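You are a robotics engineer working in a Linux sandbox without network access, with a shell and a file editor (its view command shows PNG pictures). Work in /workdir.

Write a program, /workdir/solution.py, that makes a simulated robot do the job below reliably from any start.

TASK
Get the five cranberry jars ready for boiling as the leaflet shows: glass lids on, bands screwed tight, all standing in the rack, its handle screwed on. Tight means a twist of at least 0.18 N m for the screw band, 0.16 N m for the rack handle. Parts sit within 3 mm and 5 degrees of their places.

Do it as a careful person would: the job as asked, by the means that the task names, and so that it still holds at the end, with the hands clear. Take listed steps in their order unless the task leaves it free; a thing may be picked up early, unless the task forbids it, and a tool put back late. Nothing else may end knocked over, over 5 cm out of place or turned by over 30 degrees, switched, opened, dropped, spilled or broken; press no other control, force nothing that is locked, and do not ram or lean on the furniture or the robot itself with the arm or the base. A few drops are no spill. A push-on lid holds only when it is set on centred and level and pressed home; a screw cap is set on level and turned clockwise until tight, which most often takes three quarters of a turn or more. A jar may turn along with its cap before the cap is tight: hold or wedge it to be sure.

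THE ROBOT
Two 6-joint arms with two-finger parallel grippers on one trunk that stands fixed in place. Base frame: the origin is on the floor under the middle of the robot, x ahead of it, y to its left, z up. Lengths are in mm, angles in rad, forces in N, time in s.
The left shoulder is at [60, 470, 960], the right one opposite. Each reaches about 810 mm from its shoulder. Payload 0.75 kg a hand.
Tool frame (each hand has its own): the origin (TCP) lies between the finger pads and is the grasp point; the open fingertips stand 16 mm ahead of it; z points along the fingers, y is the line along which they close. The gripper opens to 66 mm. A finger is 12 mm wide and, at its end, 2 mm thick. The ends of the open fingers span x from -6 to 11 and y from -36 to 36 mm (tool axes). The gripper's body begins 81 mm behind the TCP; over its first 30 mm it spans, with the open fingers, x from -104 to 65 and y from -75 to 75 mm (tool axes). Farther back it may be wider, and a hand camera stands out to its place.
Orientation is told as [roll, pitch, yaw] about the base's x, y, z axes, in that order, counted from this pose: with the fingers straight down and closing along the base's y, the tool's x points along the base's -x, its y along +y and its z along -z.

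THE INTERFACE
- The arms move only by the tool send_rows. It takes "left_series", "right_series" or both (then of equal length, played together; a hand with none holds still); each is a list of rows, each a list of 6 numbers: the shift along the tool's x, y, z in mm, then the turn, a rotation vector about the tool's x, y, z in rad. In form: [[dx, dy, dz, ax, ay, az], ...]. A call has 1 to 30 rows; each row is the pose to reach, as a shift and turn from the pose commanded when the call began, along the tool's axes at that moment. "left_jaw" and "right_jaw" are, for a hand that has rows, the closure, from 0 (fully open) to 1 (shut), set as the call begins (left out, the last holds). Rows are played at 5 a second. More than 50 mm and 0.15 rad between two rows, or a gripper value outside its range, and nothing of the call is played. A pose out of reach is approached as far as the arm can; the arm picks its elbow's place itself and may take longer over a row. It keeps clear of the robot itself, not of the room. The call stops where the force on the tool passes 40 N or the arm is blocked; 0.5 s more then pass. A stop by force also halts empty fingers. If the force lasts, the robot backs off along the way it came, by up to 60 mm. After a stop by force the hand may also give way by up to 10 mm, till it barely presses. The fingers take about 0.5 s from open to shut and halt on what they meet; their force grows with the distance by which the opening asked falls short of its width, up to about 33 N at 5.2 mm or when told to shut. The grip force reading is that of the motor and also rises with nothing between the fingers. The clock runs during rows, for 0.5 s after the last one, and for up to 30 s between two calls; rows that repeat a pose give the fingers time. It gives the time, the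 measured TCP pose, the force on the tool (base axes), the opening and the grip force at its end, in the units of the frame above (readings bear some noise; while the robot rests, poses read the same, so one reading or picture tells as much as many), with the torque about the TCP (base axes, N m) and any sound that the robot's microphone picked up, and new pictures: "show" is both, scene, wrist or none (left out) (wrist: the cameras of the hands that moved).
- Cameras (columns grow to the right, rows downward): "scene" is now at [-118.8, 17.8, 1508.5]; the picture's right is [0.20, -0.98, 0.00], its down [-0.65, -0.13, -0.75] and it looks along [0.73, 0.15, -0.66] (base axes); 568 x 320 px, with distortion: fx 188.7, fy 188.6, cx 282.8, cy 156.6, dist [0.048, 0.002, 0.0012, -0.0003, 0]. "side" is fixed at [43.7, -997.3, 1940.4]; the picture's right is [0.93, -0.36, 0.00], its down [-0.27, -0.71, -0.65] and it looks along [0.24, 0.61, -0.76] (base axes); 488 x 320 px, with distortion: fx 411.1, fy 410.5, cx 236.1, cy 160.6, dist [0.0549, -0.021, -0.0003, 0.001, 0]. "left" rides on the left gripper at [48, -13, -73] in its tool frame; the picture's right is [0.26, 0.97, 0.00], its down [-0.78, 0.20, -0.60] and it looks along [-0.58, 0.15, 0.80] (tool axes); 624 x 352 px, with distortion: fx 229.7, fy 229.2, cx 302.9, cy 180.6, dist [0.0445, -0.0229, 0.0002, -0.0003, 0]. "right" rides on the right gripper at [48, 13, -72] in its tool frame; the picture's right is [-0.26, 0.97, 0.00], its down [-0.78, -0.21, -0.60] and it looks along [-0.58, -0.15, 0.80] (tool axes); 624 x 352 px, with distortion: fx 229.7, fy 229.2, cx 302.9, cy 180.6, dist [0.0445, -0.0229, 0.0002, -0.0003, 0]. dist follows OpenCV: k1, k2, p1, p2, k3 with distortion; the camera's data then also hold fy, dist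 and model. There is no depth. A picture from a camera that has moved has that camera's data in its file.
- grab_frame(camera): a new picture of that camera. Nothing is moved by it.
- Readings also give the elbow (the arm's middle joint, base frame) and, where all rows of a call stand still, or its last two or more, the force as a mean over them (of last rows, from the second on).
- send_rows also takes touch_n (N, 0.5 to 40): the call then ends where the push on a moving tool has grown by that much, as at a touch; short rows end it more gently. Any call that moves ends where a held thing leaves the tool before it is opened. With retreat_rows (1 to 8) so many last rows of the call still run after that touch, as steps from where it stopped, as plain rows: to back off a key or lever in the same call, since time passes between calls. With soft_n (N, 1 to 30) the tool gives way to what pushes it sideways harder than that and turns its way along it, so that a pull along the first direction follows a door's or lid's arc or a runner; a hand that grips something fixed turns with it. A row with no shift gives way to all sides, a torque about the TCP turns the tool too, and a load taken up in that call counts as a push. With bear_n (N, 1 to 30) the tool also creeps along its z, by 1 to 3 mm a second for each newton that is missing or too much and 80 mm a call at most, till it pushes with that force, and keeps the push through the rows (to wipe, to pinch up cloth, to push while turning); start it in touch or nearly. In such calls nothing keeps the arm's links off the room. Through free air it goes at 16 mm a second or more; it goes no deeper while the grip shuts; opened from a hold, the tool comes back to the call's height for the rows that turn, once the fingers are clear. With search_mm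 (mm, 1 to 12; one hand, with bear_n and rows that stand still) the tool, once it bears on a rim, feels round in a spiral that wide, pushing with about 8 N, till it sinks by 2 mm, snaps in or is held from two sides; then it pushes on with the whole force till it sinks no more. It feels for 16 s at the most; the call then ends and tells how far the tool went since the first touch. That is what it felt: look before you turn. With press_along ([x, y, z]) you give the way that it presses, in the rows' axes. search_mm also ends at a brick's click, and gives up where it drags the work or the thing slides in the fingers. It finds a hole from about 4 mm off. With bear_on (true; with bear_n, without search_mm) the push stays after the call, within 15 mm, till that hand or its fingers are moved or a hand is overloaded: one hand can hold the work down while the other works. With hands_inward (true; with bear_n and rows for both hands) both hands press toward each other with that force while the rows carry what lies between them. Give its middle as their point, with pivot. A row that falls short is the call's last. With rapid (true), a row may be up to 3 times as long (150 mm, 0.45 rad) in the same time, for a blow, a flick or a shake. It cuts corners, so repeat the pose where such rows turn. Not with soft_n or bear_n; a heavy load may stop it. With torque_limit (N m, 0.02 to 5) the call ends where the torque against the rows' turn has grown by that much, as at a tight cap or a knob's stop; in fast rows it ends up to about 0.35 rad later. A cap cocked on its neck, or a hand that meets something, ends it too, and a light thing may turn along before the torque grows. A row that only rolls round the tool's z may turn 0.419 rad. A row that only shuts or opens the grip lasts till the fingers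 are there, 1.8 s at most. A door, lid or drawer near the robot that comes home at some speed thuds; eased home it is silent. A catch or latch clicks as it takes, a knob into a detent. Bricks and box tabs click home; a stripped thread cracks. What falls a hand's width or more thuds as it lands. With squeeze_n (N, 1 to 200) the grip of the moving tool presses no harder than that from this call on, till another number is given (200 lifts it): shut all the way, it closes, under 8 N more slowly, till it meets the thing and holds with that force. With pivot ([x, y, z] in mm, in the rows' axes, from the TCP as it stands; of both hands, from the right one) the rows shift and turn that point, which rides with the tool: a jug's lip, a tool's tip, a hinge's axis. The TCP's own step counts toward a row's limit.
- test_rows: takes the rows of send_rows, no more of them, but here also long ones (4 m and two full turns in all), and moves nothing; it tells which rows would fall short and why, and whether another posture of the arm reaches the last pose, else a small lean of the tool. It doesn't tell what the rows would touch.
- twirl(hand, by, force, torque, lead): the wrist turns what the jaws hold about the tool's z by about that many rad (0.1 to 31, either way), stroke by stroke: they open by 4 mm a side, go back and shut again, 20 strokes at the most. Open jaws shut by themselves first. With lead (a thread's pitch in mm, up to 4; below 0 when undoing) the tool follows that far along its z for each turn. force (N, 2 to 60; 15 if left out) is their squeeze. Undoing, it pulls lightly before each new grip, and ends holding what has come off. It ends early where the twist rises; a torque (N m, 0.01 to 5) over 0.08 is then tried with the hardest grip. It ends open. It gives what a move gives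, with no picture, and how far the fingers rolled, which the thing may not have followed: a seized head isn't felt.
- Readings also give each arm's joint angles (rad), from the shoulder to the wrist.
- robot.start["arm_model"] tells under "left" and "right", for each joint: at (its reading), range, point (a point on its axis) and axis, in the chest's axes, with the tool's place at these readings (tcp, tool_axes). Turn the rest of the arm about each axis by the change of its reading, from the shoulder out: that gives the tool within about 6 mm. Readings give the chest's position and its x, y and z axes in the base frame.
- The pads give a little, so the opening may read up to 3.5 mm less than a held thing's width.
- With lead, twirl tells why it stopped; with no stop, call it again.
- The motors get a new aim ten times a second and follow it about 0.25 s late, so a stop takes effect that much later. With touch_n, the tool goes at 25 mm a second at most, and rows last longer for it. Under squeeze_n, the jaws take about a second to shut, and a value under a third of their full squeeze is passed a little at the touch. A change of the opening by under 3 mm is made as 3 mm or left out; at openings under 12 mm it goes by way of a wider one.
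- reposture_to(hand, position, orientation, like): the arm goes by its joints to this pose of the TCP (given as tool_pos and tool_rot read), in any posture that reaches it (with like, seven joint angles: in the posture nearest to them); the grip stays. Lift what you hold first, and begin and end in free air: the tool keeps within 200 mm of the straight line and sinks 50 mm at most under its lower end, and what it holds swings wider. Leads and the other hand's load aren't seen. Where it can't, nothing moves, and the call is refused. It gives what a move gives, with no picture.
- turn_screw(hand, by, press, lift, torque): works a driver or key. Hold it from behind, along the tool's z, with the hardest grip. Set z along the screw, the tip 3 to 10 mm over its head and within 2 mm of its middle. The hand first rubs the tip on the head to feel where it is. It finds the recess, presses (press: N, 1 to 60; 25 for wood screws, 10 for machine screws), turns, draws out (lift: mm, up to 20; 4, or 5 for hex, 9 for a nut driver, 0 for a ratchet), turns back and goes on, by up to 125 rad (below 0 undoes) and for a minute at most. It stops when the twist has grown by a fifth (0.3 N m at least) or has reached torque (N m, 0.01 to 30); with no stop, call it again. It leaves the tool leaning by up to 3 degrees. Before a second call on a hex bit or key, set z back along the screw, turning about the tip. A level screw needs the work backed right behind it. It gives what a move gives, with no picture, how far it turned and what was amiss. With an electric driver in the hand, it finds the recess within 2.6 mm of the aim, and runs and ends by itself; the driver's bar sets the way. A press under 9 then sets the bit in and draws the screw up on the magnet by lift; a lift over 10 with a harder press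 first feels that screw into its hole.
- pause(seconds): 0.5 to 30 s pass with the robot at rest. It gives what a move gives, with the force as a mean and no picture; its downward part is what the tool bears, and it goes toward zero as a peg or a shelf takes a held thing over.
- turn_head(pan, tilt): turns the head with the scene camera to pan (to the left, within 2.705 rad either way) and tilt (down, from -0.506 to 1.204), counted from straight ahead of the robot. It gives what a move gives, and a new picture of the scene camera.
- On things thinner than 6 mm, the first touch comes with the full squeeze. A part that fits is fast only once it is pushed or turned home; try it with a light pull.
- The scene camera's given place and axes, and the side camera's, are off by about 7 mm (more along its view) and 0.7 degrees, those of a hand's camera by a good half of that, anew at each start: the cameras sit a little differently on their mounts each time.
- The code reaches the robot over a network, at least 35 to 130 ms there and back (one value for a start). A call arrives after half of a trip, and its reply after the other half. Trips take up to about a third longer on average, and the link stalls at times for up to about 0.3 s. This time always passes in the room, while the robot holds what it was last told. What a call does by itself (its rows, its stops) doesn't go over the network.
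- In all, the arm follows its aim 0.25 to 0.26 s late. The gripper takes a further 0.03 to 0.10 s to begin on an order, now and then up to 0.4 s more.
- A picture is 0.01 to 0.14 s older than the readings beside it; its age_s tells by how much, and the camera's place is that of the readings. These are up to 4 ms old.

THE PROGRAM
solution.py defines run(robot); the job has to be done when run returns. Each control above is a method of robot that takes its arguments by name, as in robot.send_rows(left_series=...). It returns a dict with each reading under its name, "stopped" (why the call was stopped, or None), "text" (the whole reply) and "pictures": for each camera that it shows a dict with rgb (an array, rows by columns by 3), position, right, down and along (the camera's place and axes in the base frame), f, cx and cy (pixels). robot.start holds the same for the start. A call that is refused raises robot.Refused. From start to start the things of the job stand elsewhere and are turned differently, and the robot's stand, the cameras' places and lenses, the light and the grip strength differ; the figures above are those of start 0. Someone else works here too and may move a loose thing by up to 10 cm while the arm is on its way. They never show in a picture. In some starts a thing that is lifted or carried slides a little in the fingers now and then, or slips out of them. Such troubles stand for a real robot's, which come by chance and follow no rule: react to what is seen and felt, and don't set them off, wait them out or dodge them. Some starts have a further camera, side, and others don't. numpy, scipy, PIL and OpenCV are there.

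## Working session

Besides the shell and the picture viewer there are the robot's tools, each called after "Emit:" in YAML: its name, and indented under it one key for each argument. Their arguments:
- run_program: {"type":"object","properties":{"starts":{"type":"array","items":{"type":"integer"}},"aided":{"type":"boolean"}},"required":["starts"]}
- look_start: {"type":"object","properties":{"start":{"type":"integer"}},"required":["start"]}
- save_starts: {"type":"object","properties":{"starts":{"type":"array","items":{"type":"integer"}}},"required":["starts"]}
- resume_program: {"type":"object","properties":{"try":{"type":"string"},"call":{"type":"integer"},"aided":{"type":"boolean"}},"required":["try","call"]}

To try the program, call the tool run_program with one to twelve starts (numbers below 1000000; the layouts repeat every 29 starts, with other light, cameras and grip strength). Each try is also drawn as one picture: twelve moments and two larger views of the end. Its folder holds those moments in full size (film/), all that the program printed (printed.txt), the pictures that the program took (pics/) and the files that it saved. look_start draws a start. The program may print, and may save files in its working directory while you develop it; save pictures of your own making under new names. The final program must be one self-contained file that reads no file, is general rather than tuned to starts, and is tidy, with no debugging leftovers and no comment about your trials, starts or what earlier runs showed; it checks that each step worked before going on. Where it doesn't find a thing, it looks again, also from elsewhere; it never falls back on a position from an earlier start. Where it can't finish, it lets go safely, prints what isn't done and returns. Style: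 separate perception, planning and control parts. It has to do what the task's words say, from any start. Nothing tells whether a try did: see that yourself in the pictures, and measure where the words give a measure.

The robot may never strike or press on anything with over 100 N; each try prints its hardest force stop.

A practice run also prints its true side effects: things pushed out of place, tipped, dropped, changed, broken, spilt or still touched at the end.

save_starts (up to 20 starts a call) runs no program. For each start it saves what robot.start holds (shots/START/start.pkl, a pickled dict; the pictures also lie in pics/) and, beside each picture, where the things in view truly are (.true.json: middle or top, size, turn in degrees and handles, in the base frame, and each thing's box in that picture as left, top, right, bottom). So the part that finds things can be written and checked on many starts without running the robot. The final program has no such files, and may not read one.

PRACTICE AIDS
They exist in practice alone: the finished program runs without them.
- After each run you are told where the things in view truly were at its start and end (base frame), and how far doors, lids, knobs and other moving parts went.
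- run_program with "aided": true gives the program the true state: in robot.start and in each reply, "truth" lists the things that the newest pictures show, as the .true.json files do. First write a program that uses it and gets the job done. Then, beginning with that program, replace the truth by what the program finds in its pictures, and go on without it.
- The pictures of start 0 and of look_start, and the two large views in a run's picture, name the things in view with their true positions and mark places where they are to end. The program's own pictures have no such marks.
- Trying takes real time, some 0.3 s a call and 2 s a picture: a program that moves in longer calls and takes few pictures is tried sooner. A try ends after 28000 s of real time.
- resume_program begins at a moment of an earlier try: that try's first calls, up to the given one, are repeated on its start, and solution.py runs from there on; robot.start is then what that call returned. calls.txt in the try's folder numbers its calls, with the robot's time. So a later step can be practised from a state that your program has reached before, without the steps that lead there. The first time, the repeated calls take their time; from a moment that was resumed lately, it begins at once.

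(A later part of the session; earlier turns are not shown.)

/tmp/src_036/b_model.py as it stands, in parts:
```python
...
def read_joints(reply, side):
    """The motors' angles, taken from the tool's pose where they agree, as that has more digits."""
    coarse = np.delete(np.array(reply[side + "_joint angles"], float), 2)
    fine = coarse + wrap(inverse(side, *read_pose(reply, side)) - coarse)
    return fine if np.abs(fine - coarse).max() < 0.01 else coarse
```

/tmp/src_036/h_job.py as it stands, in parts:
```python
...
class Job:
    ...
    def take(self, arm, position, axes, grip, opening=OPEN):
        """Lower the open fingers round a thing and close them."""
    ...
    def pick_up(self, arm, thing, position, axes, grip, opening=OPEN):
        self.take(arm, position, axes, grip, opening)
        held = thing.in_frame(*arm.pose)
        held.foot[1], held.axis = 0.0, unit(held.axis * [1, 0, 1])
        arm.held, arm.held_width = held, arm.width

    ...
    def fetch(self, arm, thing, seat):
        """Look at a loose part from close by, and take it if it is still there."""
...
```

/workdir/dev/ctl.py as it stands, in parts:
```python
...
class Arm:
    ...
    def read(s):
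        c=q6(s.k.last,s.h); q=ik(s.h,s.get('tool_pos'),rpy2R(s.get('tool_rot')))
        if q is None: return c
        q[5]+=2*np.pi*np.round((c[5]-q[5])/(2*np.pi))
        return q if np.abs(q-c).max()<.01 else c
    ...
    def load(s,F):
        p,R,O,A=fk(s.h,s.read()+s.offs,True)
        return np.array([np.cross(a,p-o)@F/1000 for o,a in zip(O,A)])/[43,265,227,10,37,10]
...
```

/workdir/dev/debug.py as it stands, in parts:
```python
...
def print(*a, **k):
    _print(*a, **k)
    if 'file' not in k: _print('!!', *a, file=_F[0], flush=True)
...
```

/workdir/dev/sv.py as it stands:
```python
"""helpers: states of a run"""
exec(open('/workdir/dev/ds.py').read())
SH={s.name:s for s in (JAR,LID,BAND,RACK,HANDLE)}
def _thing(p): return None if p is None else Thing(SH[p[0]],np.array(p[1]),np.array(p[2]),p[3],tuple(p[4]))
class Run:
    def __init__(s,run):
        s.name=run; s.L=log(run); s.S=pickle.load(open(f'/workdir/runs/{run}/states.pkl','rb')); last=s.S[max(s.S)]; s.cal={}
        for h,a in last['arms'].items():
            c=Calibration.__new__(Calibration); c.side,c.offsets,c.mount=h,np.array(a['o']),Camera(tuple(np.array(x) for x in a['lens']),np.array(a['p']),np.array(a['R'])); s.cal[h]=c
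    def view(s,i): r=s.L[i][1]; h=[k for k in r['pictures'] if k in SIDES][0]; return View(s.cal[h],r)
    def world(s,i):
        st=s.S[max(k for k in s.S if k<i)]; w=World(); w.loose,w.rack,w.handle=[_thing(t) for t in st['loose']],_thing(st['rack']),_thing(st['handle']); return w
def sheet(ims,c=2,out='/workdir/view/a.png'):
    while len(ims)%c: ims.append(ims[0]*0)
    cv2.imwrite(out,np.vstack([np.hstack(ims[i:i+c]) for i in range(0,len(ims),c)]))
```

```bash
cd /workdir && sed -n 167,215p runs/036_start205/trace.txt | cut -c1-200; echo ...; sed -n 247,285p runs/036_start205/trace.txt | cut -c1-160
```

```text
STEP 89 bring_part 2
90 r t205(443) bring_part.fetch.look n16 tip [ 609.3 -150.3  807.1] z(0.302 0.178) q6 0.03 F [ 1. -1.  1.] Tz -0.04 w 66.0 PIC 
    measure lid [ 622.9 -141.   751. ] ax(0.000 0.000) m0.39 
91 r t207(447) bring_part.fetch.pick_up.take.move n5 tip [ 623.6 -142.7  765.9] z(0.304 0.175) q6 0.04 F [-7. -6.  2.] Tz 0.04 w 66.0  
92 r t208(449) bring_part.fetch.pick_up.take.lower n5 tip [ 624.1 -139.9  761.5] z(0.303 0.186) q6 0.03 F [-6. -4.  2.] Tz 0.03 w 66.0  
    lower off [1.1 1.1 0.4]
93 r t210(453) bring_part.fetch.pick_up.take.grip n3 tip [ 625.  -139.8  761.7] z(0.307 0.184) q6 0.04 F [-3. -4.  1.] Tz 0.03 w 47.5  
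94 r t214(463) bring_part.set_aside n18 tip [ 320.2 -209.9  785.9] z(0.332 -0.132) q6 1.89 F [1. 1. 1.] Tz 0.02 w 47.5  
95 r t216(466) bring_part.set_aside.move n4 tip [ 317.5 -210.7  763.7] z(0.330 -0.147) q6 1.95 F [ 1. -0.  2.] Tz 0.01 w 47.5  
96 r t217(470) bring_part.set_aside.lower n6 tip [ 317.2 -210.2  756.4] z(0.329 -0.144) q6 1.94 F [-2. -1.  8.] Tz -0.08 w 47.5  
    lower off [0.1 1.1 3.2]
97 r t219(474) bring_part.set_aside.let_go.grip n2 tip [ 316.4 -211.   752.9] z(0.327 -0.146) q6 1.95 F [1. 0. 0.] Tz -0.01 w 66.0  
98 r t220(479) bring_part.set_aside.let_go n6 tip [ 302.  -202.4  803.4] z(0.332 -0.135) q6 1.86 F [ 1.  0. -3.] Tz 0.01 w 66.0 PIC 
99 r t224(486) bring_part.fetch.look n15 tip [ 313.2 -208.1  801.9] z(0.002 -0.007) q6 0.05 F [-2. -2.  1.] Tz -0.06 w 66.0 PIC 
    measure lid [ 316.8 -211.7  745. ] ax(0.000 0.000) m0.91 
100 r t226(489) bring_part.fetch.pick_up.take.move n5 tip [ 315.5 -211.5  760.1] z(-0.002 -0.003) q6 0.03 F [0. 2. 2.] Tz -0.03 w 66.0  
101 r t228(492) bring_part.fetch.pick_up.take.lower n5 tip [ 316.9 -212.6  753.4] z(0.002 -0.004) q6 0.03 F [0. 0. 1.] Tz -0.03 w 66.0  
    lower off [ 0.1 -1.  -0.6]
102 r t229(494) bring_part.fetch.pick_up.take.grip n3 tip [ 317.6 -212.2  753.1] z(0.006 -0.001) q6 0.03 F [1. 1. 8.] Tz 0.09 w 47.1  
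103 r t230(501) bring_part.insert.aim_at_well.look n13 tip [ 317.4 -211.2  838.2] z(0.006 0.004) q6 0.02 F [-1.  0. -3.] Tz 0.01 w 0.0 PIC STOP stopped in row 6 (right hand): the held thing left the t
!! Once more, as the lid slipped out of the fingers
104 r t232(503) free_hands.grip n2 tip [ 316.9 -210.8  838.6] z(0.003 0.004) q6 0.02 F [-0.  0.  0.] Tz -0.08 w 66.0  
105 r t233(507) free_hands.look n4 tip [ 307.2 -221.3  921.2] z(0.009 0.007) q6 0.03 F [ 0. -1. -4.] Tz 0.03 w 66.0 PIC 
106 r t235(512) bring_part.fetch.look n5 tip [ 309.7 -198.9  812.3] z(0.005 0.006) q6 0.04 F [1. 0. 1.] Tz 0.03 w 66.0 PIC 
    measure lid [ 308.5 -196.9  745. ] ax(0.000 0.000) m0.89 
107 r t237(515) bring_part.fetch.pick_up.take.move n6 tip [ 310.2 -195.8  760.7] z(0.003 0.002) q6 0.03 F [ 1. -1.  1.] Tz 0.04 w 66.0  
108 r t239(518) bring_part.fetch.pick_up.take.lower n5 tip [ 307.5 -197.5  754. ] z(-0.008 -0.007) q6 0.03 F [-0. -1.  2.] Tz 0.05 w 66.0  
    lower off [-1.  -0.6 -0. ]
109 r t240(520) bring_part.fetch.pick_up.take.grip n3 tip [ 307.5 -197.4  754. ] z(-0.008 -0.007) q6 0.03 F [-0. -0.  4.] Tz -0.06 w 46.4  
110 r t243(529) bring_part.insert.aim_at_well.look n12 tip [ 362.1 -119.1  861.3] z(-0.008 -0.012) q6 -0.04 F [ 0. -0.  0.] Tz 0.03 w 0.0 PIC STOP stopped in row 10 (right hand): the held thing left t
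!! Once more, as the lid slipped out of the fingers
111 r t245(531) free_hands.grip n2 tip [ 362.1 -119.1  861.3] z(-0.008 -0.012) q6 -0.04 F [-0.  0. -1.] Tz 0.01 w 65.8  
112 r t246(536) free_hands.look n3 tip [ 352.5 -128.9  924.4] z(0.010 0.013) q6 0.04 F [ 0.  0. -2.] Tz 0.07 w 65.8 PIC 
113 r t249(543) bring_part.fetch.look n11 tip [ 553.6 -253.3  811.6] z(0.001 0.003) q6 0.04 F [-2. -0.  2.] Tz -0.06 w 65.8 PIC 
    measure lid [ 554.  -252.6  751. ] ax(0.000 0.000) m0.97 
114 r t251(545) bring_part.fetch.pick_up.take.move n5 tip [ 554.8 -253.   767.6] z(0.004 0.002) q6 0.04 F [1. 0. 2.] Tz -0.04 w 65.8  
115 r t253(548) bring_part.fetch.pick_up.take.lower n5 tip [ 555.1 -252.8  760.5] z(0.004 0.002) q6 0.04 F [ 0. -0.  2.] Tz -0.02 w 65.8  
    lower off [ 1.1 -0.2  0.5]
116 r t254(551) bring_part.fetch.pick_up.take.grip n3 tip [ 554.3 -252.3  760.3] z(0.001 0.004) q6 0.03 F [-0. -1.  3.] Tz 0.01 w 46.5  
117 r t258(563) bring_part.insert.aim_at_well.look n16 tip [384.4 -86.3 871.8] z(0.006 0.005) q6 -0.08 F [ 0. -0. -3.] Tz -0.01 w 46.1 PIC 
    held lid [ 4.2  0.  24.5] ax(-0.003 0.000) m0.00 -> lid [ 3.2  0.  26.8] ax(-0.031 -0.000) m0.66  est [384.9 -85.6 866.7]
    part 4 jar [332.4 -60.1 749.5] ax(0.000 0.000) m0.53 rel [-0.2  0.3  0.1] 
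118 r t260(568) bring_part.insert n7 tip [332.5 -62.4 834.1] z(0.016 0.026) q6 0.03 F [-0.  1.  2.] Tz 0.03 w 46.1  
119 r t262(572) bring_part.insert.lower n7 tip [331.6 -60.1 822.9] z(0.009 0.030) q6 0.04 F [-0. -0.  5.] Tz -0.09 w 46.1  
    lower off [-0.3  0.9  2.3]
120 r t263(574) bring_part.let_go.grip n2 tip [331.5 -60.2 820.5] z(0.008 0.028) q6 0.04 F [-0. -0.  2.] Tz -0.06 w 66.0  
121 r t265(579) bring_part.let_go n6 tip [331.2 -61.1 870.9] z(0.009 0.031) q6 0.03 F [-0.  1. -2.] Tz 0.0 w 66.0 PIC 
    part 4 lid [331.4 -60.7 811.2] ax(0.000 -0.010) m0.67 rel [-1.2 -0.4 -0.2] 
STEP 121 bring_part 2
...
STEP 139 bring_part 2
140 r t311(682) bring_part.next_part.views_around.take_arm.park n17 tip [ 290.3 -441.4 1002.2] z(-0.004 0.001) q6 0.02 F [ 1.  1. -1.] Tz -0.03 w 66.0  
141 l t315(690) bring_part.next_part.views_around.look n16 tip [535.5 521.4 954.8] z(-0.008 0.003) q6 -1.49 F [-5. -1. -1.] Tz 0.07 w 66.0 PIC 
142 l t318(698) bring_part.next_part.views_around.look n13 tip [405.8 213.6 962.7] z(-0.005 -0.001) q6 0.29 F [-4.  4. -1.] Tz -0.05 w 66.0 PIC 
143 l t320(704) bring_part.next_part.views_around.look n7 tip [418.   43.2 937.6] z(0.001 -0.001) q6 0.01 F [-6.  8. -3.] Tz 0.11 w 66.0 PIC 
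144 l t323(710) bring_part.next_part.views_around.look n11 tip [379.4  -0.1 964.7] z(0.085 -0.125) q6 1.00 F [ 6. -8.  2.] Tz -0.05 w 66.0 PIC 
145 l t326(717) bring_part.next_part.views_around.look n10 tip [384.8 287.9 991.2] z(-0.006 0.003) q6 0.81 F [ 4. -3.  0.] Tz 0.0 w 66.0 PIC 
146 l t329(723) bring_part.next_part.views_around.look n11 tip [235.7 340.6 959.8] z(-0.007 0.011) q6 0.11 F [ 3. -0.  1.] Tz 0.06 w 66.0 PIC 
147 l t332(729) bring_part.next_part.views_around.look n9 tip [238.3 118.  961.2] z(0.004 -0.004) q6 0.11 F [-2.  4. -2.] Tz -0.02 w 66.0 PIC 
148 l t336(735) bring_part.next_part.views_around.take_arm.park n15 tip [ 287.8  440.  1002.9] z(-0.007 0.002) q6 0.10 F [-1. -0. -3.] Tz 0.07 w 66.0  
149 r t340(743) bring_part.next_part.views_around.look n18 tip [ 538.1 -405.4  958.2] z(0.001 -0.004) q6 -1.56 F [-6. -1. -2.] Tz -0.07 w 66.0 PIC 
150 r t344(751) bring_part.next_part.views_around.look n15 tip [ 406.3 -210.1  965.4] z(-0.003 -0.001) q6 0.23 F [ 1. -0. -0.] Tz 0.04 w 66.0 PIC 
151 r t346(757) bring_part.next_part.views_around.look n7 tip [417.  -42.  935.2] z(0.004 0.002) q6 -0.06 F [-7. -8. -2.] Tz -0.06 w 66.0 PIC 
152 r t349(765) bring_part.next_part.views_around.look n11 tip [378.1  -0.  965.2] z(0.080 0.122) q6 0.93 F [6. 8. 1.] Tz 0.03 w 66.0 PIC 
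153 r t351(770) bring_part.next_part.views_around.look n7 tip [ 385.7 -169.   992.2] z(-0.002 -0.001) q6 0.74 F [4. 5. 1.] Tz -0.07 w 66.0 PIC 
154 r t354(776) bring_part.next_part.views_around.look n8 tip [ 234.7 -342.   956.6] z(-0.007 -0.007) q6 0.03 F [2. 3. 0.] Tz -0.05 w 66.0 PIC 
155 r t356(783) bring_part.next_part.views_around.look n9 tip [ 241.8 -116.3  962.8] z(0.006 -0.002) q6 0.05 F [-2. -4. -1.] Tz -0.01 w 66.0 PIC 
156 r t360(789) bring_part.next_part.views_around.take_arm.park n15 tip [ 286.  -439.8 1000.5] z(-0.010 0.002) q6 0.02 F [-0.  0. -2.] Tz 0.03 w 66.0  
157 l t366(800) bring_part.next_part.views_around.look n24 tip [538.1 522.3 957.3] z(-0.004 -0.002) q6 -2.30 F [-5. -2. -1.] Tz 0.09 w 66.0 PIC 
158 l t369(808) bring_part.next_part.views_around.look n13 tip [409.8 214.2 963.5] z(0.003 -0.003) q6 -0.50 F [-4.  4. -1.] Tz -0.09 w 66.0 PIC 
159 l t371(814) bring_part.next_part.views_around.look n7 tip [422.9  42.3 937.9] z(0.005 0.002) q6 -0.79 F [-3.  2. -0.] Tz 0.08 w 66.0 PIC 
160 l t374(822) bring_part.next_part.views_around.look n11 tip [379.8   1.7 965.9] z(0.079 -0.126) q6 0.20 F [ 6. -9.  2.] Tz -0.05 w 66.0 PIC 
161 l t377(829) bring_part.next_part.views_around.look n10 tip [386.9 292.3 992.6] z(-0.005 0.003) q6 0.00 F [ 4. -2.  0.] Tz 0.04 w 66.0 PIC 
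162 l t380(835) bring_part.next_part.views_around.look n11 tip [237.3 342.3 957.4] z(-0.009 0.009) q6 -0.69 F [ 2. -2.  2.] Tz 0.08 w 66.0 PIC 
163 l t383(842) bring_part.next_part.views_around.look n9 tip [241.3 118.8 963.7] z(0.003 -0.003) q6 -0.69 F [-2.  4. -0.] Tz 0.06 w 66.0 PIC 
164 l t388(850) bring_part.next_part.views_around.take_arm.park n23 tip [ 287.4  439.  1001.5] z(-0.005 -0.004) q6 0.09 F [-1.  0. -3.] Tz -0.1 w 66.0  
165 r t393(858) bring_part.next_part.views_around.look n20 tip [ 491.9 -414.5  966.3] z(0.002 0.004) q6 -1.89 F [-5. -2. -1.] Tz -0.07 w 66.0  
166 r t395(864) bring_part.next_part.views_around.look n6 tip [ 544.6 -402.   958.6] z(0.000 0.003) q6 -2.36 F [-5. -1. -1.] Tz -0.01 w 66.0 PIC 
167 r t399(873) bring_part.next_part.views_around.look n15 tip [ 406.8 -212.8  965.4] z(-0.002 0.000) q6 -0.56 F [ 1.  1. -2.] Tz 0.04 w 66.0 PIC 
168 r t401(878) bring_part.next_part.views_around.look n7 tip [418.3 -43.6 936.2] z(0.001 0.001) q6 -0.86 F [-6. -8. -2.] Tz -0.07 w 66.0 PIC 
169 r t404(886) bring_part.next_part.views_around.look n11 tip [379.7  -2.7 964.7] z(0.081 0.124) q6 0.13 F [6. 8. 1.] Tz 0.09 w 66.0 PIC 
170 r t406(892) bring_part.next_part.views_around.look n7 tip [ 387.7 -173.5  994.6] z(-0.001 -0.004) q6 -0.07 F [4. 4. 0.] Tz -0.01 w 66.0 PIC 
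171 r t409(899) bring_part.next_part.views_around.look n8 tip [ 238.1 -339.5  957.6] z(-0.009 -0.003) q6 -0.76 F [2. 2. 1.] Tz -0.05 w 66.0 PIC 
172 r t411(906) bring_part.next_part.views_around.look n9 tip [ 244.3 -118.5  959.9] z(0.006 0.002) q6 -0.77 F [-2. -5. -1.] Tz 0.05 w 66.0 PIC 
!! Stopping, as no loose lid was found
173 r t413(909) leave.grip n2 tip [ 244.3 -118.3  960. ] z(0.006 0.002) q6 -0.77 F [-2. -3. -1.] Tz 0.06 w 66.0  
174 r t418(917) leave.park n23 tip [ 283.4 -439.9 1001.5] z(-0.012 0.001) q6 0.03 F [-0.  0. -3.] Tz 0.07 w 66.0  
175 l t419(919) leave.grip n2 tip [ 289.2  439.4 1004.8] z(0.003 -0.006) q6 0.09 F [ 1.  1. -1.] Tz -0.03 w 66.0  
!! Not done: 1 lids to put on, 5 bands to put on, 5 bands to screw tight, 1 handle to screw on
```

```bash
cd /workdir && sed -n 280,300p runs/036_start201/trace.txt | cut -c1-200; python3 dev/lp.py 036_start201 -l | tr ' ' '\n' | awk -F: '$1+0>=155 && $1+0<=170' | tr '\n' ' '
```

```text
STEP 158 bring_part 3
159 r t352(775) bring_part.fetch.look n10 tip [454.7 -89.3 803.3] z(0.002 -0.008) q6 -0.04 F [1. 1. 1.] Tz -0.06 w 65.7 PIC 
    measure band [450.3 -85.7 751. ] ax(0.000 0.000) m0.41 
160 r t354(778) bring_part.fetch.pick_up.take.move n5 tip [444.7 -80.3 764.5] z(-0.002 0.002) q6 -0.04 F [1. 1. 2.] Tz 0.04 w 65.7  
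161 r t356(782) bring_part.fetch.pick_up.take.lower n5 tip [451.6 -86.7 755.5] z(0.027 -0.022) q6 -0.04 F [0. 0. 2.] Tz 0.03 w 65.7  
    lower off [ 1.3 -1.1 -1.5]
162 r t357(786) bring_part.fetch.pick_up.take.grip n3 tip [450.6 -88.3 753.8] z(0.022 -0.024) q6 -0.04 F [-1. -0.  2.] Tz 0.01 w 18.4  
163 r t359(790) bring_part.fetch.pick_up.take.grip n2 tip [451.  -90.2 753.2] z(0.020 -0.026) q6 -0.04 F [-4. -2.  3.] Tz -0.01 w 65.9  
164 r t361(794) bring_part.fetch.pick_up.take.move n5 tip [456.8 -91.1 804.6] z(0.012 -0.006) q6 -0.05 F [ 1.  1. -3.] Tz 0.01 w 65.9  
!! Once more, as the fingers did not get round the thing
165 r t362(797) bring_part.fetch.look n2 tip [454.4 -89.  805.9] z(0.001 0.004) q6 -0.04 F [ 2.  2. -2.] Tz 0.05 w 65.9 PIC 
    measure None 
166 r t363(802) bring_part.fetch.look n5 tip [ 438.4 -100.6  917.3] z(-0.005 -0.002) q6 -0.05 F [ 0. -1. -2.] Tz -0.06 w 65.9 PIC 
!! Once more, as the band is not where it was
167 r t365(807) bring_part.fetch.look n6 tip [ 450.3 -174.5  803.7] z(-0.005 -0.001) q6 -0.04 F [1. 0. 2.] Tz 0.04 w 65.9 PIC 
    measure band [ 450.2 -171.5  751. ] ax(0.000 0.000) m0.33 
168 r t367(810) bring_part.fetch.pick_up.take.move n5 tip [ 450.9 -173.6  761.6] z(0.002 -0.001) q6 -0.04 F [0. 0. 1.] Tz -0.02 w 65.9  
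169 r t368(813) bring_part.fetch.pick_up.take.lower n5 tip [ 449.2 -172.4  756.3] z(-0.005 0.005) q6 -0.05 F [-1. -1.  3.] Tz 0.01 w 65.9  
    lower off [-1.  -0.9 -0.7]
170 r t370(817) bring_part.fetch.pick_up.take.grip n3 tip [ 448.3 -172.8  755.6] z(-0.010 0.001) q6 -0.05 F [-4. -4.  2.] Tz -0.01 w 54.7  
171 r t373(827) bring_part.insert.aim_at_well.look n14 tip [299.6 -53.6 864.6] z(-0.000 -0.004) q6 -0.16 F [-3. -4. -0.] Tz -0.04 w 54.7 PIC 
158r:bring_part.let_go 159r:bring_part.fetch.look 165r:bring_part.fetch.look 166r:bring_part.fetch.look 167r:bring_part.fetch.look 
```

```bash
cd /workdir && python3 dev/lp.py 036_start201 159 165 166 167 -c 2 -o view/a.png; python3 dev/lp.py 036_start205 112 150 153 155 167 172 -c 2 -o view/b.png
```

```text
(no output)
```

View /workdir/view/a.png

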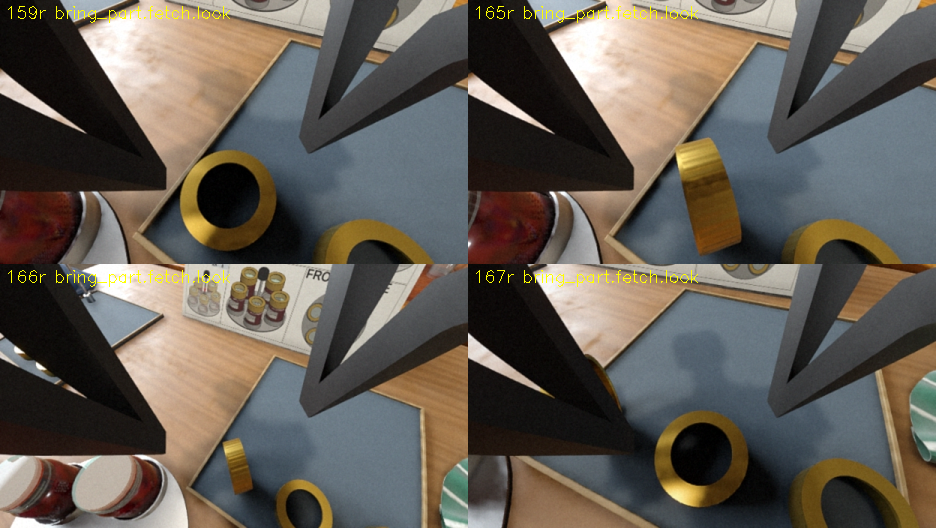

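View /workdir/view/b.png

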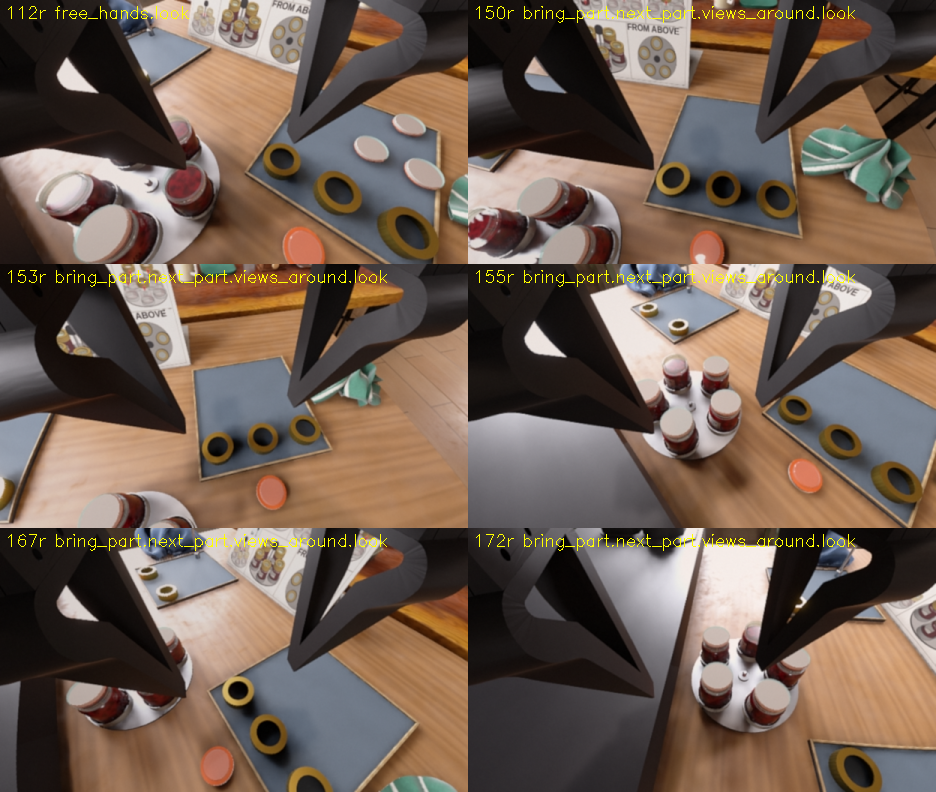

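```bash
cd /workdir && for r in 020 021 029 030 032 033 034 036; do for d in runs/${r}_*; do n=$(grep -h "slipped" $d/printed.txt | sed 's/Once more, as the //; s/ slipped.*//' | tr '\n' ' '); [ -n "$n" ] && echo "$d: $n"; done; done; ls -d runs/0{20,21,29,30,32,36}_* 2>/dev/null | wc -l; ls runs | sed 's/_.*//' | sort | uniq -c | tail -18 | tr '\n' ' '
cat > dev/takes.py <<'EOF'
import sys,re,glob,numpy as np
rows=[]
for r in sys.argv[1:]:
  for f in sorted(glob.glob(f'/workdir/runs/{r}_*/trace.txt')):
    L=open(f).read().split('\n'); seen=None
    for i,l in enumerate(L):
        m=re.match(r'\s+measure (\w+) \[([^\]]*)\]',l)
        if m: seen=(m.group(1),np.array(m.group(2).split(),float))
        m=re.match(r'(\d+) (\w) .*fetch.pick_up.take.move n(\d+) tip \[([^\]]*)\] z\(([^)]*)\) q6 (\S+)',l)
        if m and seen:
            tip=np.array(m.group(4).split(),float); sh=np.array([60,470 if m.group(2)=='l' else -470]); a=seen[1][:2]-sh; a/=np.linalg.norm(a); t=np.array([-a[1],a[0]])
            e=tip[:2]-seen[1][:2]; rows.append((seen[0],e@a,e@t,tip[2]-seen[1][2],float(m.group(6)),f.split('/')[3],int(m.group(1)))); seen=None
for k in ('jar','lid','band'):
    R=np.array([r[1:5] for r in rows if r[0]==k]); print(k,len(R),'radial',R[:,0].mean().round(1),R[:,0].std().round(1),'tang',R[:,1].mean().round(1),R[:,1].std().round(1),'pct',np.percentile(abs(R[:,1]),[50,90,97,100]).round(1),'z',R[:,2].mean().round(1),R[:,2].std().round(1))
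print([(r[0],round(r[2],1),r[5],r[6]) for r in rows if abs(r[2])>4.5])
EOF
python3 dev/takes.py 029 030 032 036
```

```text
runs/020_start1: jar 
runs/020_start12: jar lid lid lid 
runs/020_start22: jar lid 
runs/021_start87: lid lid 
runs/021_start97: lid Stopping, as the lid 
runs/029_start100: jar 
runs/029_start112: lid 
runs/029_start98: lid 
runs/030_start129: lid 
runs/032_start104: lid 
runs/032_start108: jar 
runs/034_start89: lid 
runs/036_start150: lid lid 
runs/036_start200: handle 
runs/036_start205: lid lid 
52
      4 019       4 020       8 021       1 022       1 023       1 024       1 025       1 026       1 027       1 028       8 029       8 030       1 031      12 032       4 033       4 034       1 035      12 036 jar 203 radial 0.1 1.1 tang 0.1 1.2 pct [0.8 2.1 2.4 3.2] z 43.7 1.3
lid 278 radial -0.0 1.2 tang -0.0 1.3 pct [0.9 2.3 3.  4. ] z 14.9 1.4
band 195 radial -0.2 1.1 tang -0.3 1.3 pct [0.9 2.  2.5 7.8] z 11.3 1.0
[('band', np.float64(7.8), '036_start201', 160)]
```

```bash
cd /workdir && sed -n 272,282p runs/036_start201/trace.txt | cut -c1-170; cat dev/ds.py | head -30; cat dev/cmds.py; python3 - <<'EOF'
exec(open('/workdir/dev/sv.py').read())
R=Run('036_start201')
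for i in range(157,168):
    e=R.L[i]; r=e[1] if len(e)==2 else e[1]
    print(i,len(e),[type(x).__name__ for x in e])
    break
print([ (k, (v if not isinstance(v,dict) else list(v.keys()))) for k,v in enumerate(R.L[160])])
EOF
```

```text
154 r t343(747) bring_part.insert n7 tip [332.6  70.5 832. ] z(0.081 0.160) q6 -0.04 F [-0. -2.  1.] Tz 0.03 w 46.7  
155 r t345(753) bring_part.insert.lower n7 tip [330.7  73.1 820.9] z(0.073 0.166) q6 -0.04 F [1. 1. 5.] Tz -0.02 w 46.7  
    lower off [-0.3  0.9  4.4]
156 r t347(759) bring_part.insert.lower n5 tip [331.6  73.8 820.3] z(0.077 0.169) q6 -0.04 F [0. 2. 4.] Tz -0.03 w 46.7  
    lower off [0.7 1.6 3.5]
157 r t348(763) bring_part.let_go.grip n2 tip [331.5  73.6 820.3] z(0.077 0.169) q6 -0.04 F [-2. -3. -0.] Tz 0.01 w 65.7  
158 r t350(769) bring_part.let_go n5 tip [328.7  66.9 873.1] z(0.085 0.181) q6 -0.04 F [4. 7. 0.] Tz 0.02 w 65.7 PIC 
    part 0 lid [332.7  76.1 806.9] ax(0.015 0.030) m0.74 rel [-0.5  4.6 -4.6] 
STEP 158 bring_part 3
159 r t352(775) bring_part.fetch.look n10 tip [454.7 -89.3 803.3] z(0.002 -0.008) q6 -0.04 F [1. 1. 1.] Tz -0.06 w 65.7 PIC 
    measure band [450.3 -85.7 751. ] ax(0.000 0.000) m0.41 
# datasets of views with truth from aided runs; calibrations from the logged survey
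exec(open('/workdir/dev/load.py').read())
import os
def calibs(run):
    f=f'/workdir/runs/{run}/cal.pkl'; L=log(run); cal={s:Calibration(s,L[0][1]) for s in SIDES}
    if os.path.exists(f):
        for s,(p,a,o) in pickle.load(open(f,'rb')).items(): cal[s].mount=Camera(cal[s].mount.lens,p,a); cal[s].offsets=o
        return L,cal
    views=[]
    for s in ('right','left'):
        R=[r for t,r in L if t=='survey.look' and s in r['pictures']][:5]
        calibrate_mount(cal[s],[View(cal[s],r) for r in R]); views+=[View(cal[s],r) for r in R]
    World().survey(views)
    pickle.dump({s:(c.mount.position,c.mount.axes,c.offsets) for s,c in cal.items()},open(f,'wb')); return L,cal
def shape_of(t): return {'jar':JAR,'lid':LID,'band':BAND,'rack':RACK}[t['name'].split()[-1]]
def true_thing(t,off):
    s=shape_of(t); h={'jar':34,'lid':6.3,'band':10,'rack':11}[s.name]
    return Thing(s,np.array([t['centre'][0]+off[0],t['centre'][1]+off[1],t['centre'][2]-h+off[2]]))
# reconstruct commanded joints from logged rows
exec(open('/workdir/dev/load.py').read())
def commands(run,side):
    L=pickle.load(open(f'/workdir/runs/{run}/log.pkl','rb')); out=[]; last=dict(L[0][2]); seg=[]; segs=[]
    T=(np.zeros(3),np.eye(3))
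    for i,(t,kw,r) in enumerate(L[1:],1):
        prev=dict(last); last.update(r)
        if side+'_series' not in kw: continue
        rows=np.array(kw[side+'_series']); Ts=[(T[0]+T[1]@w[:3],T[1]@turn(w[3:])) for w in rows]; T=Ts[-1]
        if r['stopped'] or 'out of reach' in r['text']:
            segs.append(seg); seg=[]; T=(np.zeros(3),np.eye(3)); continue
        seg.append(dict(i=i,tag=t,Ts=Ts,q=read_joints(last,side),q0=read_joints(prev,side),F=np.array(last[side+'_wrist_force']),M=np.array(last[side+'_wrist_torque']),w=last[side+'_grip_width']))
    segs.append(seg)
    for seg in segs:
        free=[s for s in seg if s['tag'].endswith(('look','park'))]
        if len(free)<5: continue
        s=free[0]; p,R=forward(side,s['q']-sag(s['q'])); R0=R@s['Ts'][-1][1].T; p0=p-R0@s['Ts'][-1][0]
        def qc(x,T,q):
            Rx=turn(x[3:])@R0; c=inverse(side,p0+x[:3]+Rx@T[0],Rx@T[1]); return q+wrap(c-q)
        f=lambda x:np.concatenate([(s['q']-qc(x,s['Ts'][-1],s['q'])-sag(s['q']))/friction(s['q']) for s in free])
        x=least_squares(f,np.zeros(6),x_scale=[1,1,1,.003,.003,.003],loss='soft_l1').x
        pc=None
        for s in seg:
            s['cs']=np.array([qc(x,T,s['q']) for T in s['Ts']]); s['c']=s['cs'][-1]; s['c0']=pc; pc=s['c']; s['side']=side; s['run']=run
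            if s['c0'] is not None: out.append(s)
    return out
if __name__=='__main__':
    D=[s for r in sys.argv[1:] for side in SIDES for s in commands(r,side)]
    pickle.dump(D,open('/workdir/dev/cmds.pkl','wb')); print(len(D))
157 2 ['str', 'dict']
[(0, 'bring_part.fetch.pick_up.take.move'), (1, ['pictures', 'stopped', 'text', 'clock', 'left_tool_pos', 'left_tool_rot', 'left_wrist_force', 'left_wrist_torque', 'left_grip_width', 'left_grasp_force', 'left_joint angles', 'left_elbow', 'right_tool_pos', 'right_tool_rot', 'right_wrist_force', 'right_wrist_torque', 'right_grip_width', 'right_grasp_force', 'right_joint angles', 'right_elbow', 'chest position', 'chest axes', 'head pan, tilt', 'arm_model', "left joints allow a turn about the tool's z of", "right joints allow a turn about the tool's z of", 'left_mean force', 'right_mean force'])]
```

```bash
cd /workdir && python3 - <<'EOF'
exec(open('/workdir/dev/sv.py').read())
L=pickle.load(open('/workdir/runs/036_start201/log.pkl','rb'))
np.set_printoptions(precision=4,suppress=True,linewidth=170)
for i in range(157,163):
    t,kw,r=L[i]
    print(i,t,read_joints(r,'right'),r['right_tool_pos'],r['right_wrist_force'],r['text'][:0])
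    print(np.array(kw['right_series'])[-6:])
S=pickle.load(open('/workdir/runs/036_start201/states.pkl','rb'))[158]
print(S['arms']['right']['lag'],[ (t[0],np.round(t[1],1)) for t in S['loose']])
print(L[160][2]['text'][:600])
EOF
```

```text
157 bring_part.let_go.grip [ 1.0917  0.9308  0.8353  0.0471  1.1917 -0.0374] [332.2, 73.0, 836.4] [-2.2, -2.9, -0.4] 
[[0. 0. 0. 0. 0. 0.]
 [0. 0. 0. 0. 0. 0.]]
158 bring_part.let_go [ 1.0915  0.8326  0.8464  0.0451  1.2649 -0.0387] [329.0, 66.2, 889.2] [3.9, 7.2, 0.0] 
[[ -6.2074   1.2236 -29.8913   0.0004  -0.0325  -0.0019]
 [ -6.3728   1.9057 -44.335    0.0001  -0.036   -0.0029]
 [ -6.2283   2.5088 -56.808   -0.0001  -0.0372  -0.0039]
 [ -8.621    3.1717 -71.6957  -0.0002  -0.0472  -0.0053]
 [ -8.621    3.1717 -71.6957  -0.0002  -0.0472  -0.0053]]
159 bring_part.fetch.look [ 0.7568  0.8611  1.0182  0.0322  1.2706 -0.0447] [456.3, -87.3, 819.0] [1.4, 0.6, 1.4] 
[[  82.3981 -153.4396   20.9804    0.0339    0.1908    0.2754]
 [  94.7993 -184.4219   21.6992    0.0464    0.2153    0.3262]
 [  94.7993 -184.4219   21.6992    0.0464    0.2153    0.3262]
 [ 101.7837 -184.6265   41.6668    0.0454    0.2234    0.3284]
 [ 106.6185 -185.3373   59.4904    0.0458    0.2249    0.33  ]
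 [ 106.6185 -185.3373   59.4904    0.0458    0.2249    0.33  ]]
160 bring_part.fetch.pick_up.take.move [ 0.7772  0.9121  1.0559  0.0433  1.1769 -0.0405] [446.5, -78.6, 780.3] [0.8, 1.3, 1.9] 
[[-0.8707  2.8742  8.3275 -0.001  -0.0002 -0.0045]
 [-0.6817  4.0934 17.06   -0.0022 -0.0004 -0.0056]
 [-0.5883  4.9781 25.3934 -0.0034 -0.0012 -0.0061]
 [-0.5175  5.7949 33.646  -0.0045 -0.0022 -0.0064]
 [-0.4538  6.5975 41.8816 -0.0056 -0.0033  0.0015]]
161 bring_part.fetch.pick_up.take.lower [ 0.7748  0.9262  1.0608  0.0022  1.1546 -0.0361] [452.9, -84.8, 771.0] [0.1, 0.3, 1.6] 
[[ 0.1403 -7.3075 -1.1473  0.0367  0.0008 -0.0154]
 [ 0.1403 -7.3075 -1.1473  0.0367  0.0008 -0.0154]
 [-0.0293 -7.4552  2.4255  0.0368  0.0006 -0.0154]
 [-0.0477 -7.6156  6.3942  0.0368  0.001  -0.0154]
 [-0.0477 -7.6156  6.3942  0.0368  0.001  -0.0154]]
162 bring_part.fetch.pick_up.take.grip [ 0.7734  0.9262  1.067   0.0042  1.1535 -0.0383] [451.9, -86.3, 769.3] [-1.0, -0.4, 2.4] 
[[0. 0. 0. 0. 0. 0.]
 [0. 0. 0. 0. 0. 0.]
 [0. 0. 0. 0. 0. 0.]]
[-0.0012719504687652705, 0.04085824279329145, 0.015269252812279996, -0.0012030327884063332, -0.0022161793452011415, -0.004206338074768383] [('band', array([451.9, -89.5, 751. ])), ('band', array([ 452.2, -261.7,  751. ])), ('band', array([ 452. , -175.8,  751. ])), ('band', array([451.9, 287.4, 751. ])), ('band', array([451.9, 372.4, 751. ]))]
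clock: 354.2
left_tool_pos: [284.9, 443.2, 1016.3]
left_tool_rot: [0.019, 0.024, -0.125]
left_wrist_force: [-0.5, 0.4, 0.6]
left_wrist_torque: [-0.01, 0.0, 0.0]
left_grip_width: 65.9
left_grasp_force: 0.2
left_joint angles: [0.134, -0.412, 0.0, 2.126, -0.019, 1.452, 0.009]
left_elbow: [-4.9, 479.0, 1259.0]
right_tool_pos: [446.5, -78.6, 780.3]
right_tool_rot: [0.04, 0.002, 0.801]
right_wrist_force: [0.8, 1.3, 1.9]
right_wrist_torque: [0.01, 0.04, 0.04]
right_grip_width: 65.7
right_grasp_force: 0.0
right_joint angles: [0.777, 0.915, 0.0, 1.054, 0.044, 1.176, -0.042]
right_elbow: [254.9, -278.2,
```

```bash
cd /workdir && python3 - <<'EOF'
import re,glob,numpy as np
rows=[]
for r in ('029','030','032','036'):
  for f in sorted(glob.glob(f'/workdir/runs/{r}_*/trace.txt')):
    L=open(f).read().split('\n')
    for i,l in enumerate(L):
        m=re.match(r'\s+lower off \[([^\]]*)\]',l)
        if m:
            tag=L[i-1].split()[3]; rows.append((tag.split('.')[-2],*map(float,m.group(1).split()),f.split('/')[3],L[i-1].split()[0],tag))
for k in set(r[0] for r in rows):
    R=np.array([r[1:4] for r in rows if r[0]==k]); g=np.hypot(R[:,0],R[:,1]); print(k,len(R),R.std(0).round(2),np.percentile(g,[50,90,99,100]).round(1))
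print([(r[1:4],r[4],r[5],r[6][-30:]) for r in rows if r[0]=='take' and np.hypot(r[1],r[2])>4.2])
EOF
grep -h -B9 "did not get round" runs/036_start{111,140,158,202}/trace.txt runs/036_start201/trace.txt | grep -v "^--" | cut -c1-170 | head -70
```

```text
set_aside 66 [0.81 0.93 1.06] [1.  2.1 3.4 3.4]
regrip 304 [0.72 1.3  1.76] [1.2 2.5 3.4 3.6]
insert 1221 [0.83 1.07 2.68] [1.  2.2 3.6 5.2]
take 1167 [1.14 0.87 1.71] [1.  2.4 3.5 4.4]
[((3.0, -3.2, 7.0), '030_start129', '15', 'draw_rack.take.lower'), ((-4.2, 0.9, -3.9), '036_start116', '71', '_part.fetch.pick_up.take.lower'), ((3.2, 3.0, 2.2), '036_start203', '96', '_part.fetch.pick_up.take.lower')]
76 l t181(409) bring_part.take_arm.park n12 tip [ 287.   441.2 1002.7] z(-0.016 0.005) q6 0.04 F [ 0.  0. -2.] Tz 0.08 w 66.1  
77 r t185(416) bring_part.fetch.look n15 tip [528.3 -79.1 814.1] z(0.143 0.117) q6 -0.03 F [-8. -6. -0.] Tz -0.03 w 66.1 PIC 
    measure lid [531.3 -72.6 751. ] ax(0.000 0.000) m0.79 
78 r t186(420) bring_part.fetch.pick_up.take.move n5 tip [534.8 -73.5 764.5] z(0.142 0.115) q6 -0.03 F [-7. -6.  1.] Tz 0.1 w 66.1  
79 r t188(422) bring_part.fetch.pick_up.take.lower n4 tip [530.9 -72.9 760.5] z(0.122 0.117) q6 -0.02 F [-7. -6.  2.] Tz 0.01 w 66.1  
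    lower off [-0.4 -0.4 -0. ]
80 r t190(426) bring_part.fetch.pick_up.take.grip n3 tip [530.  -72.4 759.8] z(0.119 0.118) q6 -0.02 F [-5. -4.  0.] Tz 0.06 w 0.0  
81 r t191(428) bring_part.fetch.pick_up.take.grip n2 tip [531.4 -72.9 760. ] z(0.126 0.115) q6 -0.02 F [-3. -3.  1.] Tz 0.04 w 66.1  
82 r t193(430) bring_part.fetch.pick_up.take.move n5 tip [529.  -77.9 817.4] z(0.147 0.121) q6 -0.03 F [ 8.  6. -2.] Tz -0.06 w 66.1  
!! Once more, as the fingers did not get round the thing
    jar [606.3 399.6 751. ] ax(0.000 0.000) m0.00 
    jar [529.1 462.2 751. ] ax(0.000 0.000) m0.00 
    rack [524.   89.6 744.8] ax(0.011 -0.000) m0.62 yaw15.0 
    handle [499.8 500.1 764.4] ax(-0.721 -0.691) m0.93
STEP 12 draw_rack
13 l t45(88) draw_rack.look n11 tip [521.6  95.2 819.4] z(0.048 -0.036) q6 0.04 F [-9.  7. -1.] Tz 0.0 w 65.9 PIC 
    rack True rack [525.2  89.8 744.7] ax(-0.002 0.001) m0.43 yaw15.0 
14 l t47(92) draw_rack.take.move n7 tip [527.9  88.5 765.8] z(0.071 -0.061) q6 0.03 F [ 0.  1. 15.] Tz -0.13 w 45.8  
15 l t49(95) draw_rack.take.move n5 tip [521.2  95.5 816.2] z(0.049 -0.035) q6 0.04 F [-1.  0. -2.] Tz -0.05 w 46.1  
!! Once more, as the fingers did not get round the thing
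382 l t746(1903) set_handle.fetch_handle.take_handle.look n14 tip [615.  455.  804.9] z(0.005 -0.002) q6 1.93 F [-8. -0.  1.] Tz -0.06 w 65.5 PIC 
383 l t747(1905) set_handle.fetch_handle.take_handle.pick_up.take.move n5 tip [614.2 458.2 761.2] z(0.009 -0.001) q6 1.92 F [ 2. -0.  2.] Tz 0.09 w 31.4  
384 l t749(1908) set_handle.fetch_handle.take_handle.pick_up.take.lower n5 tip [608.2 459.9 751.6] z(-0.018 0.007) q6 1.92 F [-8. -1.  3.] Tz 0.01 w 31.4  
    lower off [-3.9 -0.1 -2. ]
385 l t750(1911) set_handle.fetch_handle.take_handle.pick_up.take.lower n3 tip [611.9 459.9 751.4] z(-0.001 0.006) q6 1.92 F [-1. -0.  2.] Tz 0.03 w 31.4  
    lower off [-0.3 -0.2 -2.2]
386 l t756(1935) set_handle.fetch_handle.take_handle.pick_up.take.grip n3 tip [612.4 460.6 751.4] z(-0.001 0.005) q6 1.91 F [-5. -1.  4.] Tz 0.03 w 13.7  
387 l t757(1941) set_handle.fetch_handle.take_handle.pick_up.take.grip n2 tip [612.4 461.1 751.3] z(0.001 0.008) q6 1.92 F [-2.  1.  3.] Tz -0.03 w 31.7  
388 l t759(1944) set_handle.fetch_handle.take_handle.pick_up.take.move n5 tip [615.5 458.5 805.9] z(0.004 -0.000) q6 1.93 F [ 1.  1. -3.] Tz -0.05 w 31.7  
!! Once more, as the fingers did not get round the thing
352 l t703(1864) set_handle.fetch_handle.take_handle.look n16 tip [659.2 490.  802.6] z(0.082 0.003) q6 -2.54 F [-5. -0.  2.] Tz 0.05 w 65.6 PIC 
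353 l t705(1866) set_handle.fetch_handle.take_handle.pick_up.take.move n5 tip [663.1 490.7 759.9] z(0.083 0.008) q6 -2.54 F [-9. -2.  2.] Tz 0.06 w 31.6  
354 l t706(1870) set_handle.fetch_handle.take_handle.pick_up.take.lower n5 tip [664.2 490.8 754.1] z(0.085 0.007) q6 -2.54 F [-7. -1.  1.] Tz 0.03 w 31.6  
    lower off [1.9 0.  1.5]
355 l t708(1875) set_handle.fetch_handle.take_handle.pick_up.take.lower n4 tip [664.4 490.5 754. ] z(0.087 0.005) q6 -2.54 F [-2. -1.  0.] Tz 0.01 w 31.6  
    lower off [ 2.  -0.3  1.4]
356 l t709(1882) set_handle.fetch_handle.take_handle.pick_up.take.grip n3 tip [663.5 491.  753.3] z(0.083 0.011) q6 -2.56 F [-3. -1.  3.] Tz -0.38 w 10.8  
357 l t710(1889) set_handle.fetch_handle.take_handle.pick_up.take.grip n2 tip [663.4 490.7 753. ] z(0.083 0.010) q6 -2.55 F [-2. -1.  2.] Tz -0.11 w 31.8  
358 l t712(1903) set_handle.fetch_handle.take_handle.pick_up.take.move n5 tip [660.2 490.1 803.3] z(0.084 0.004) q6 -2.54 F [ 8.  0. -2.] Tz -0.09 w 31.8  
!! Once more, as the fingers did not get round the thing
    rack True rack [578.  110.7 745.7] ax(0.004 -0.002) m0.44 yaw-0.3 
14 l t46(93) draw_rack.take.move n7 tip [577.7 111.7 754.4] z(0.178 -0.123) q6 0.02 F [-8.  7.  1.] Tz 0.02 w 46.0  
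15 l t48(95) draw_rack.take.lower n5 tip [579.8 109.3 751.1] z(0.186 -0.131) q6 0.02 F [-5.  4.  3.] Tz 0.04 w 46.2  
    lower off [ 1.9 -1.4  2.6]
16 l t49(98) draw_rack.take.lower n4 tip [579.  109.6 751. ] z(0.182 -0.126) q6 0.02 F [-7.  6.  4.] Tz 0.05 w 46.0  
    lower off [ 1.  -1.1  2.5]
17 l t51(102) draw_rack.take.grip n3 tip [578.4 106.7 751.1] z(0.186 -0.132) q6 0.02 F [-6.  4.  3.] Tz 0.42 w 2.9  
18 l t53(104) draw_rack.take.grip n2 tip [579.4 106.8 751.5] z(0.190 -0.133) q6 0.03 F [-0.  0.  0.] Tz 0.07 w 46.0  
19 l t55(107) draw_rack.take.move n6 tip [565.4 121.  821.7] z(0.186 -0.128) q6 0.02 F [ 7. -4. -2.] Tz -0.03 w 46.0  
!! Once more, as the fingers did not get round the thing
STEP 158 bring_part 3
159 r t352(775) bring_part.fetch.look n10 tip [454.7 -89.3 803.3] z(0.002 -0.008) q6 -0.04 F [1. 1. 1.] Tz -0.06 w 65.7 PIC 
    measure band [450.3 -85.7 751. ] ax(0.000 0.000) m0.41 
160 r t354(778) bring_part.fetch.pick_up.take.move n5 tip [444.7 -80.3 764.5] z(-0.002 0.002) q6 -0.04 F [1. 1. 2.] Tz 0.04 w 65.7  
161 r t356(782) bring_part.fetch.pick_up.take.lower n5 tip [451.6 -86.7 755.5] z(0.027 -0.022) q6 -0.04 F [0. 0. 2.] Tz 0.03 w 65.7  
    lower off [ 1.3 -1.1 -1.5]
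162 r t357(786) bring_part.fetch.pick_up.take.grip n3 tip [450.6 -88.3 753.8] z(0.022 -0.024) q6 -0.04 F [-1. -0.  2.] Tz 0.01 w 18.4  
163 r t359(790) bring_part.fetch.pick_up.take.grip n2 tip [451.  -90.2 753.2] z(0.020 -0.026) q6 -0.04 F [-4. -2.  3.] Tz -0.01 w 65.9  
164 r t361(794) bring_part.fetch.pick_up.take.move n5 tip [456.8 -91.1 804.6] z(0.012 -0.006) q6 -0.05 F [ 1.  1. -3.] Tz 0.01 w 65.9  
!! Once more, as the fingers did not get round the thing
```

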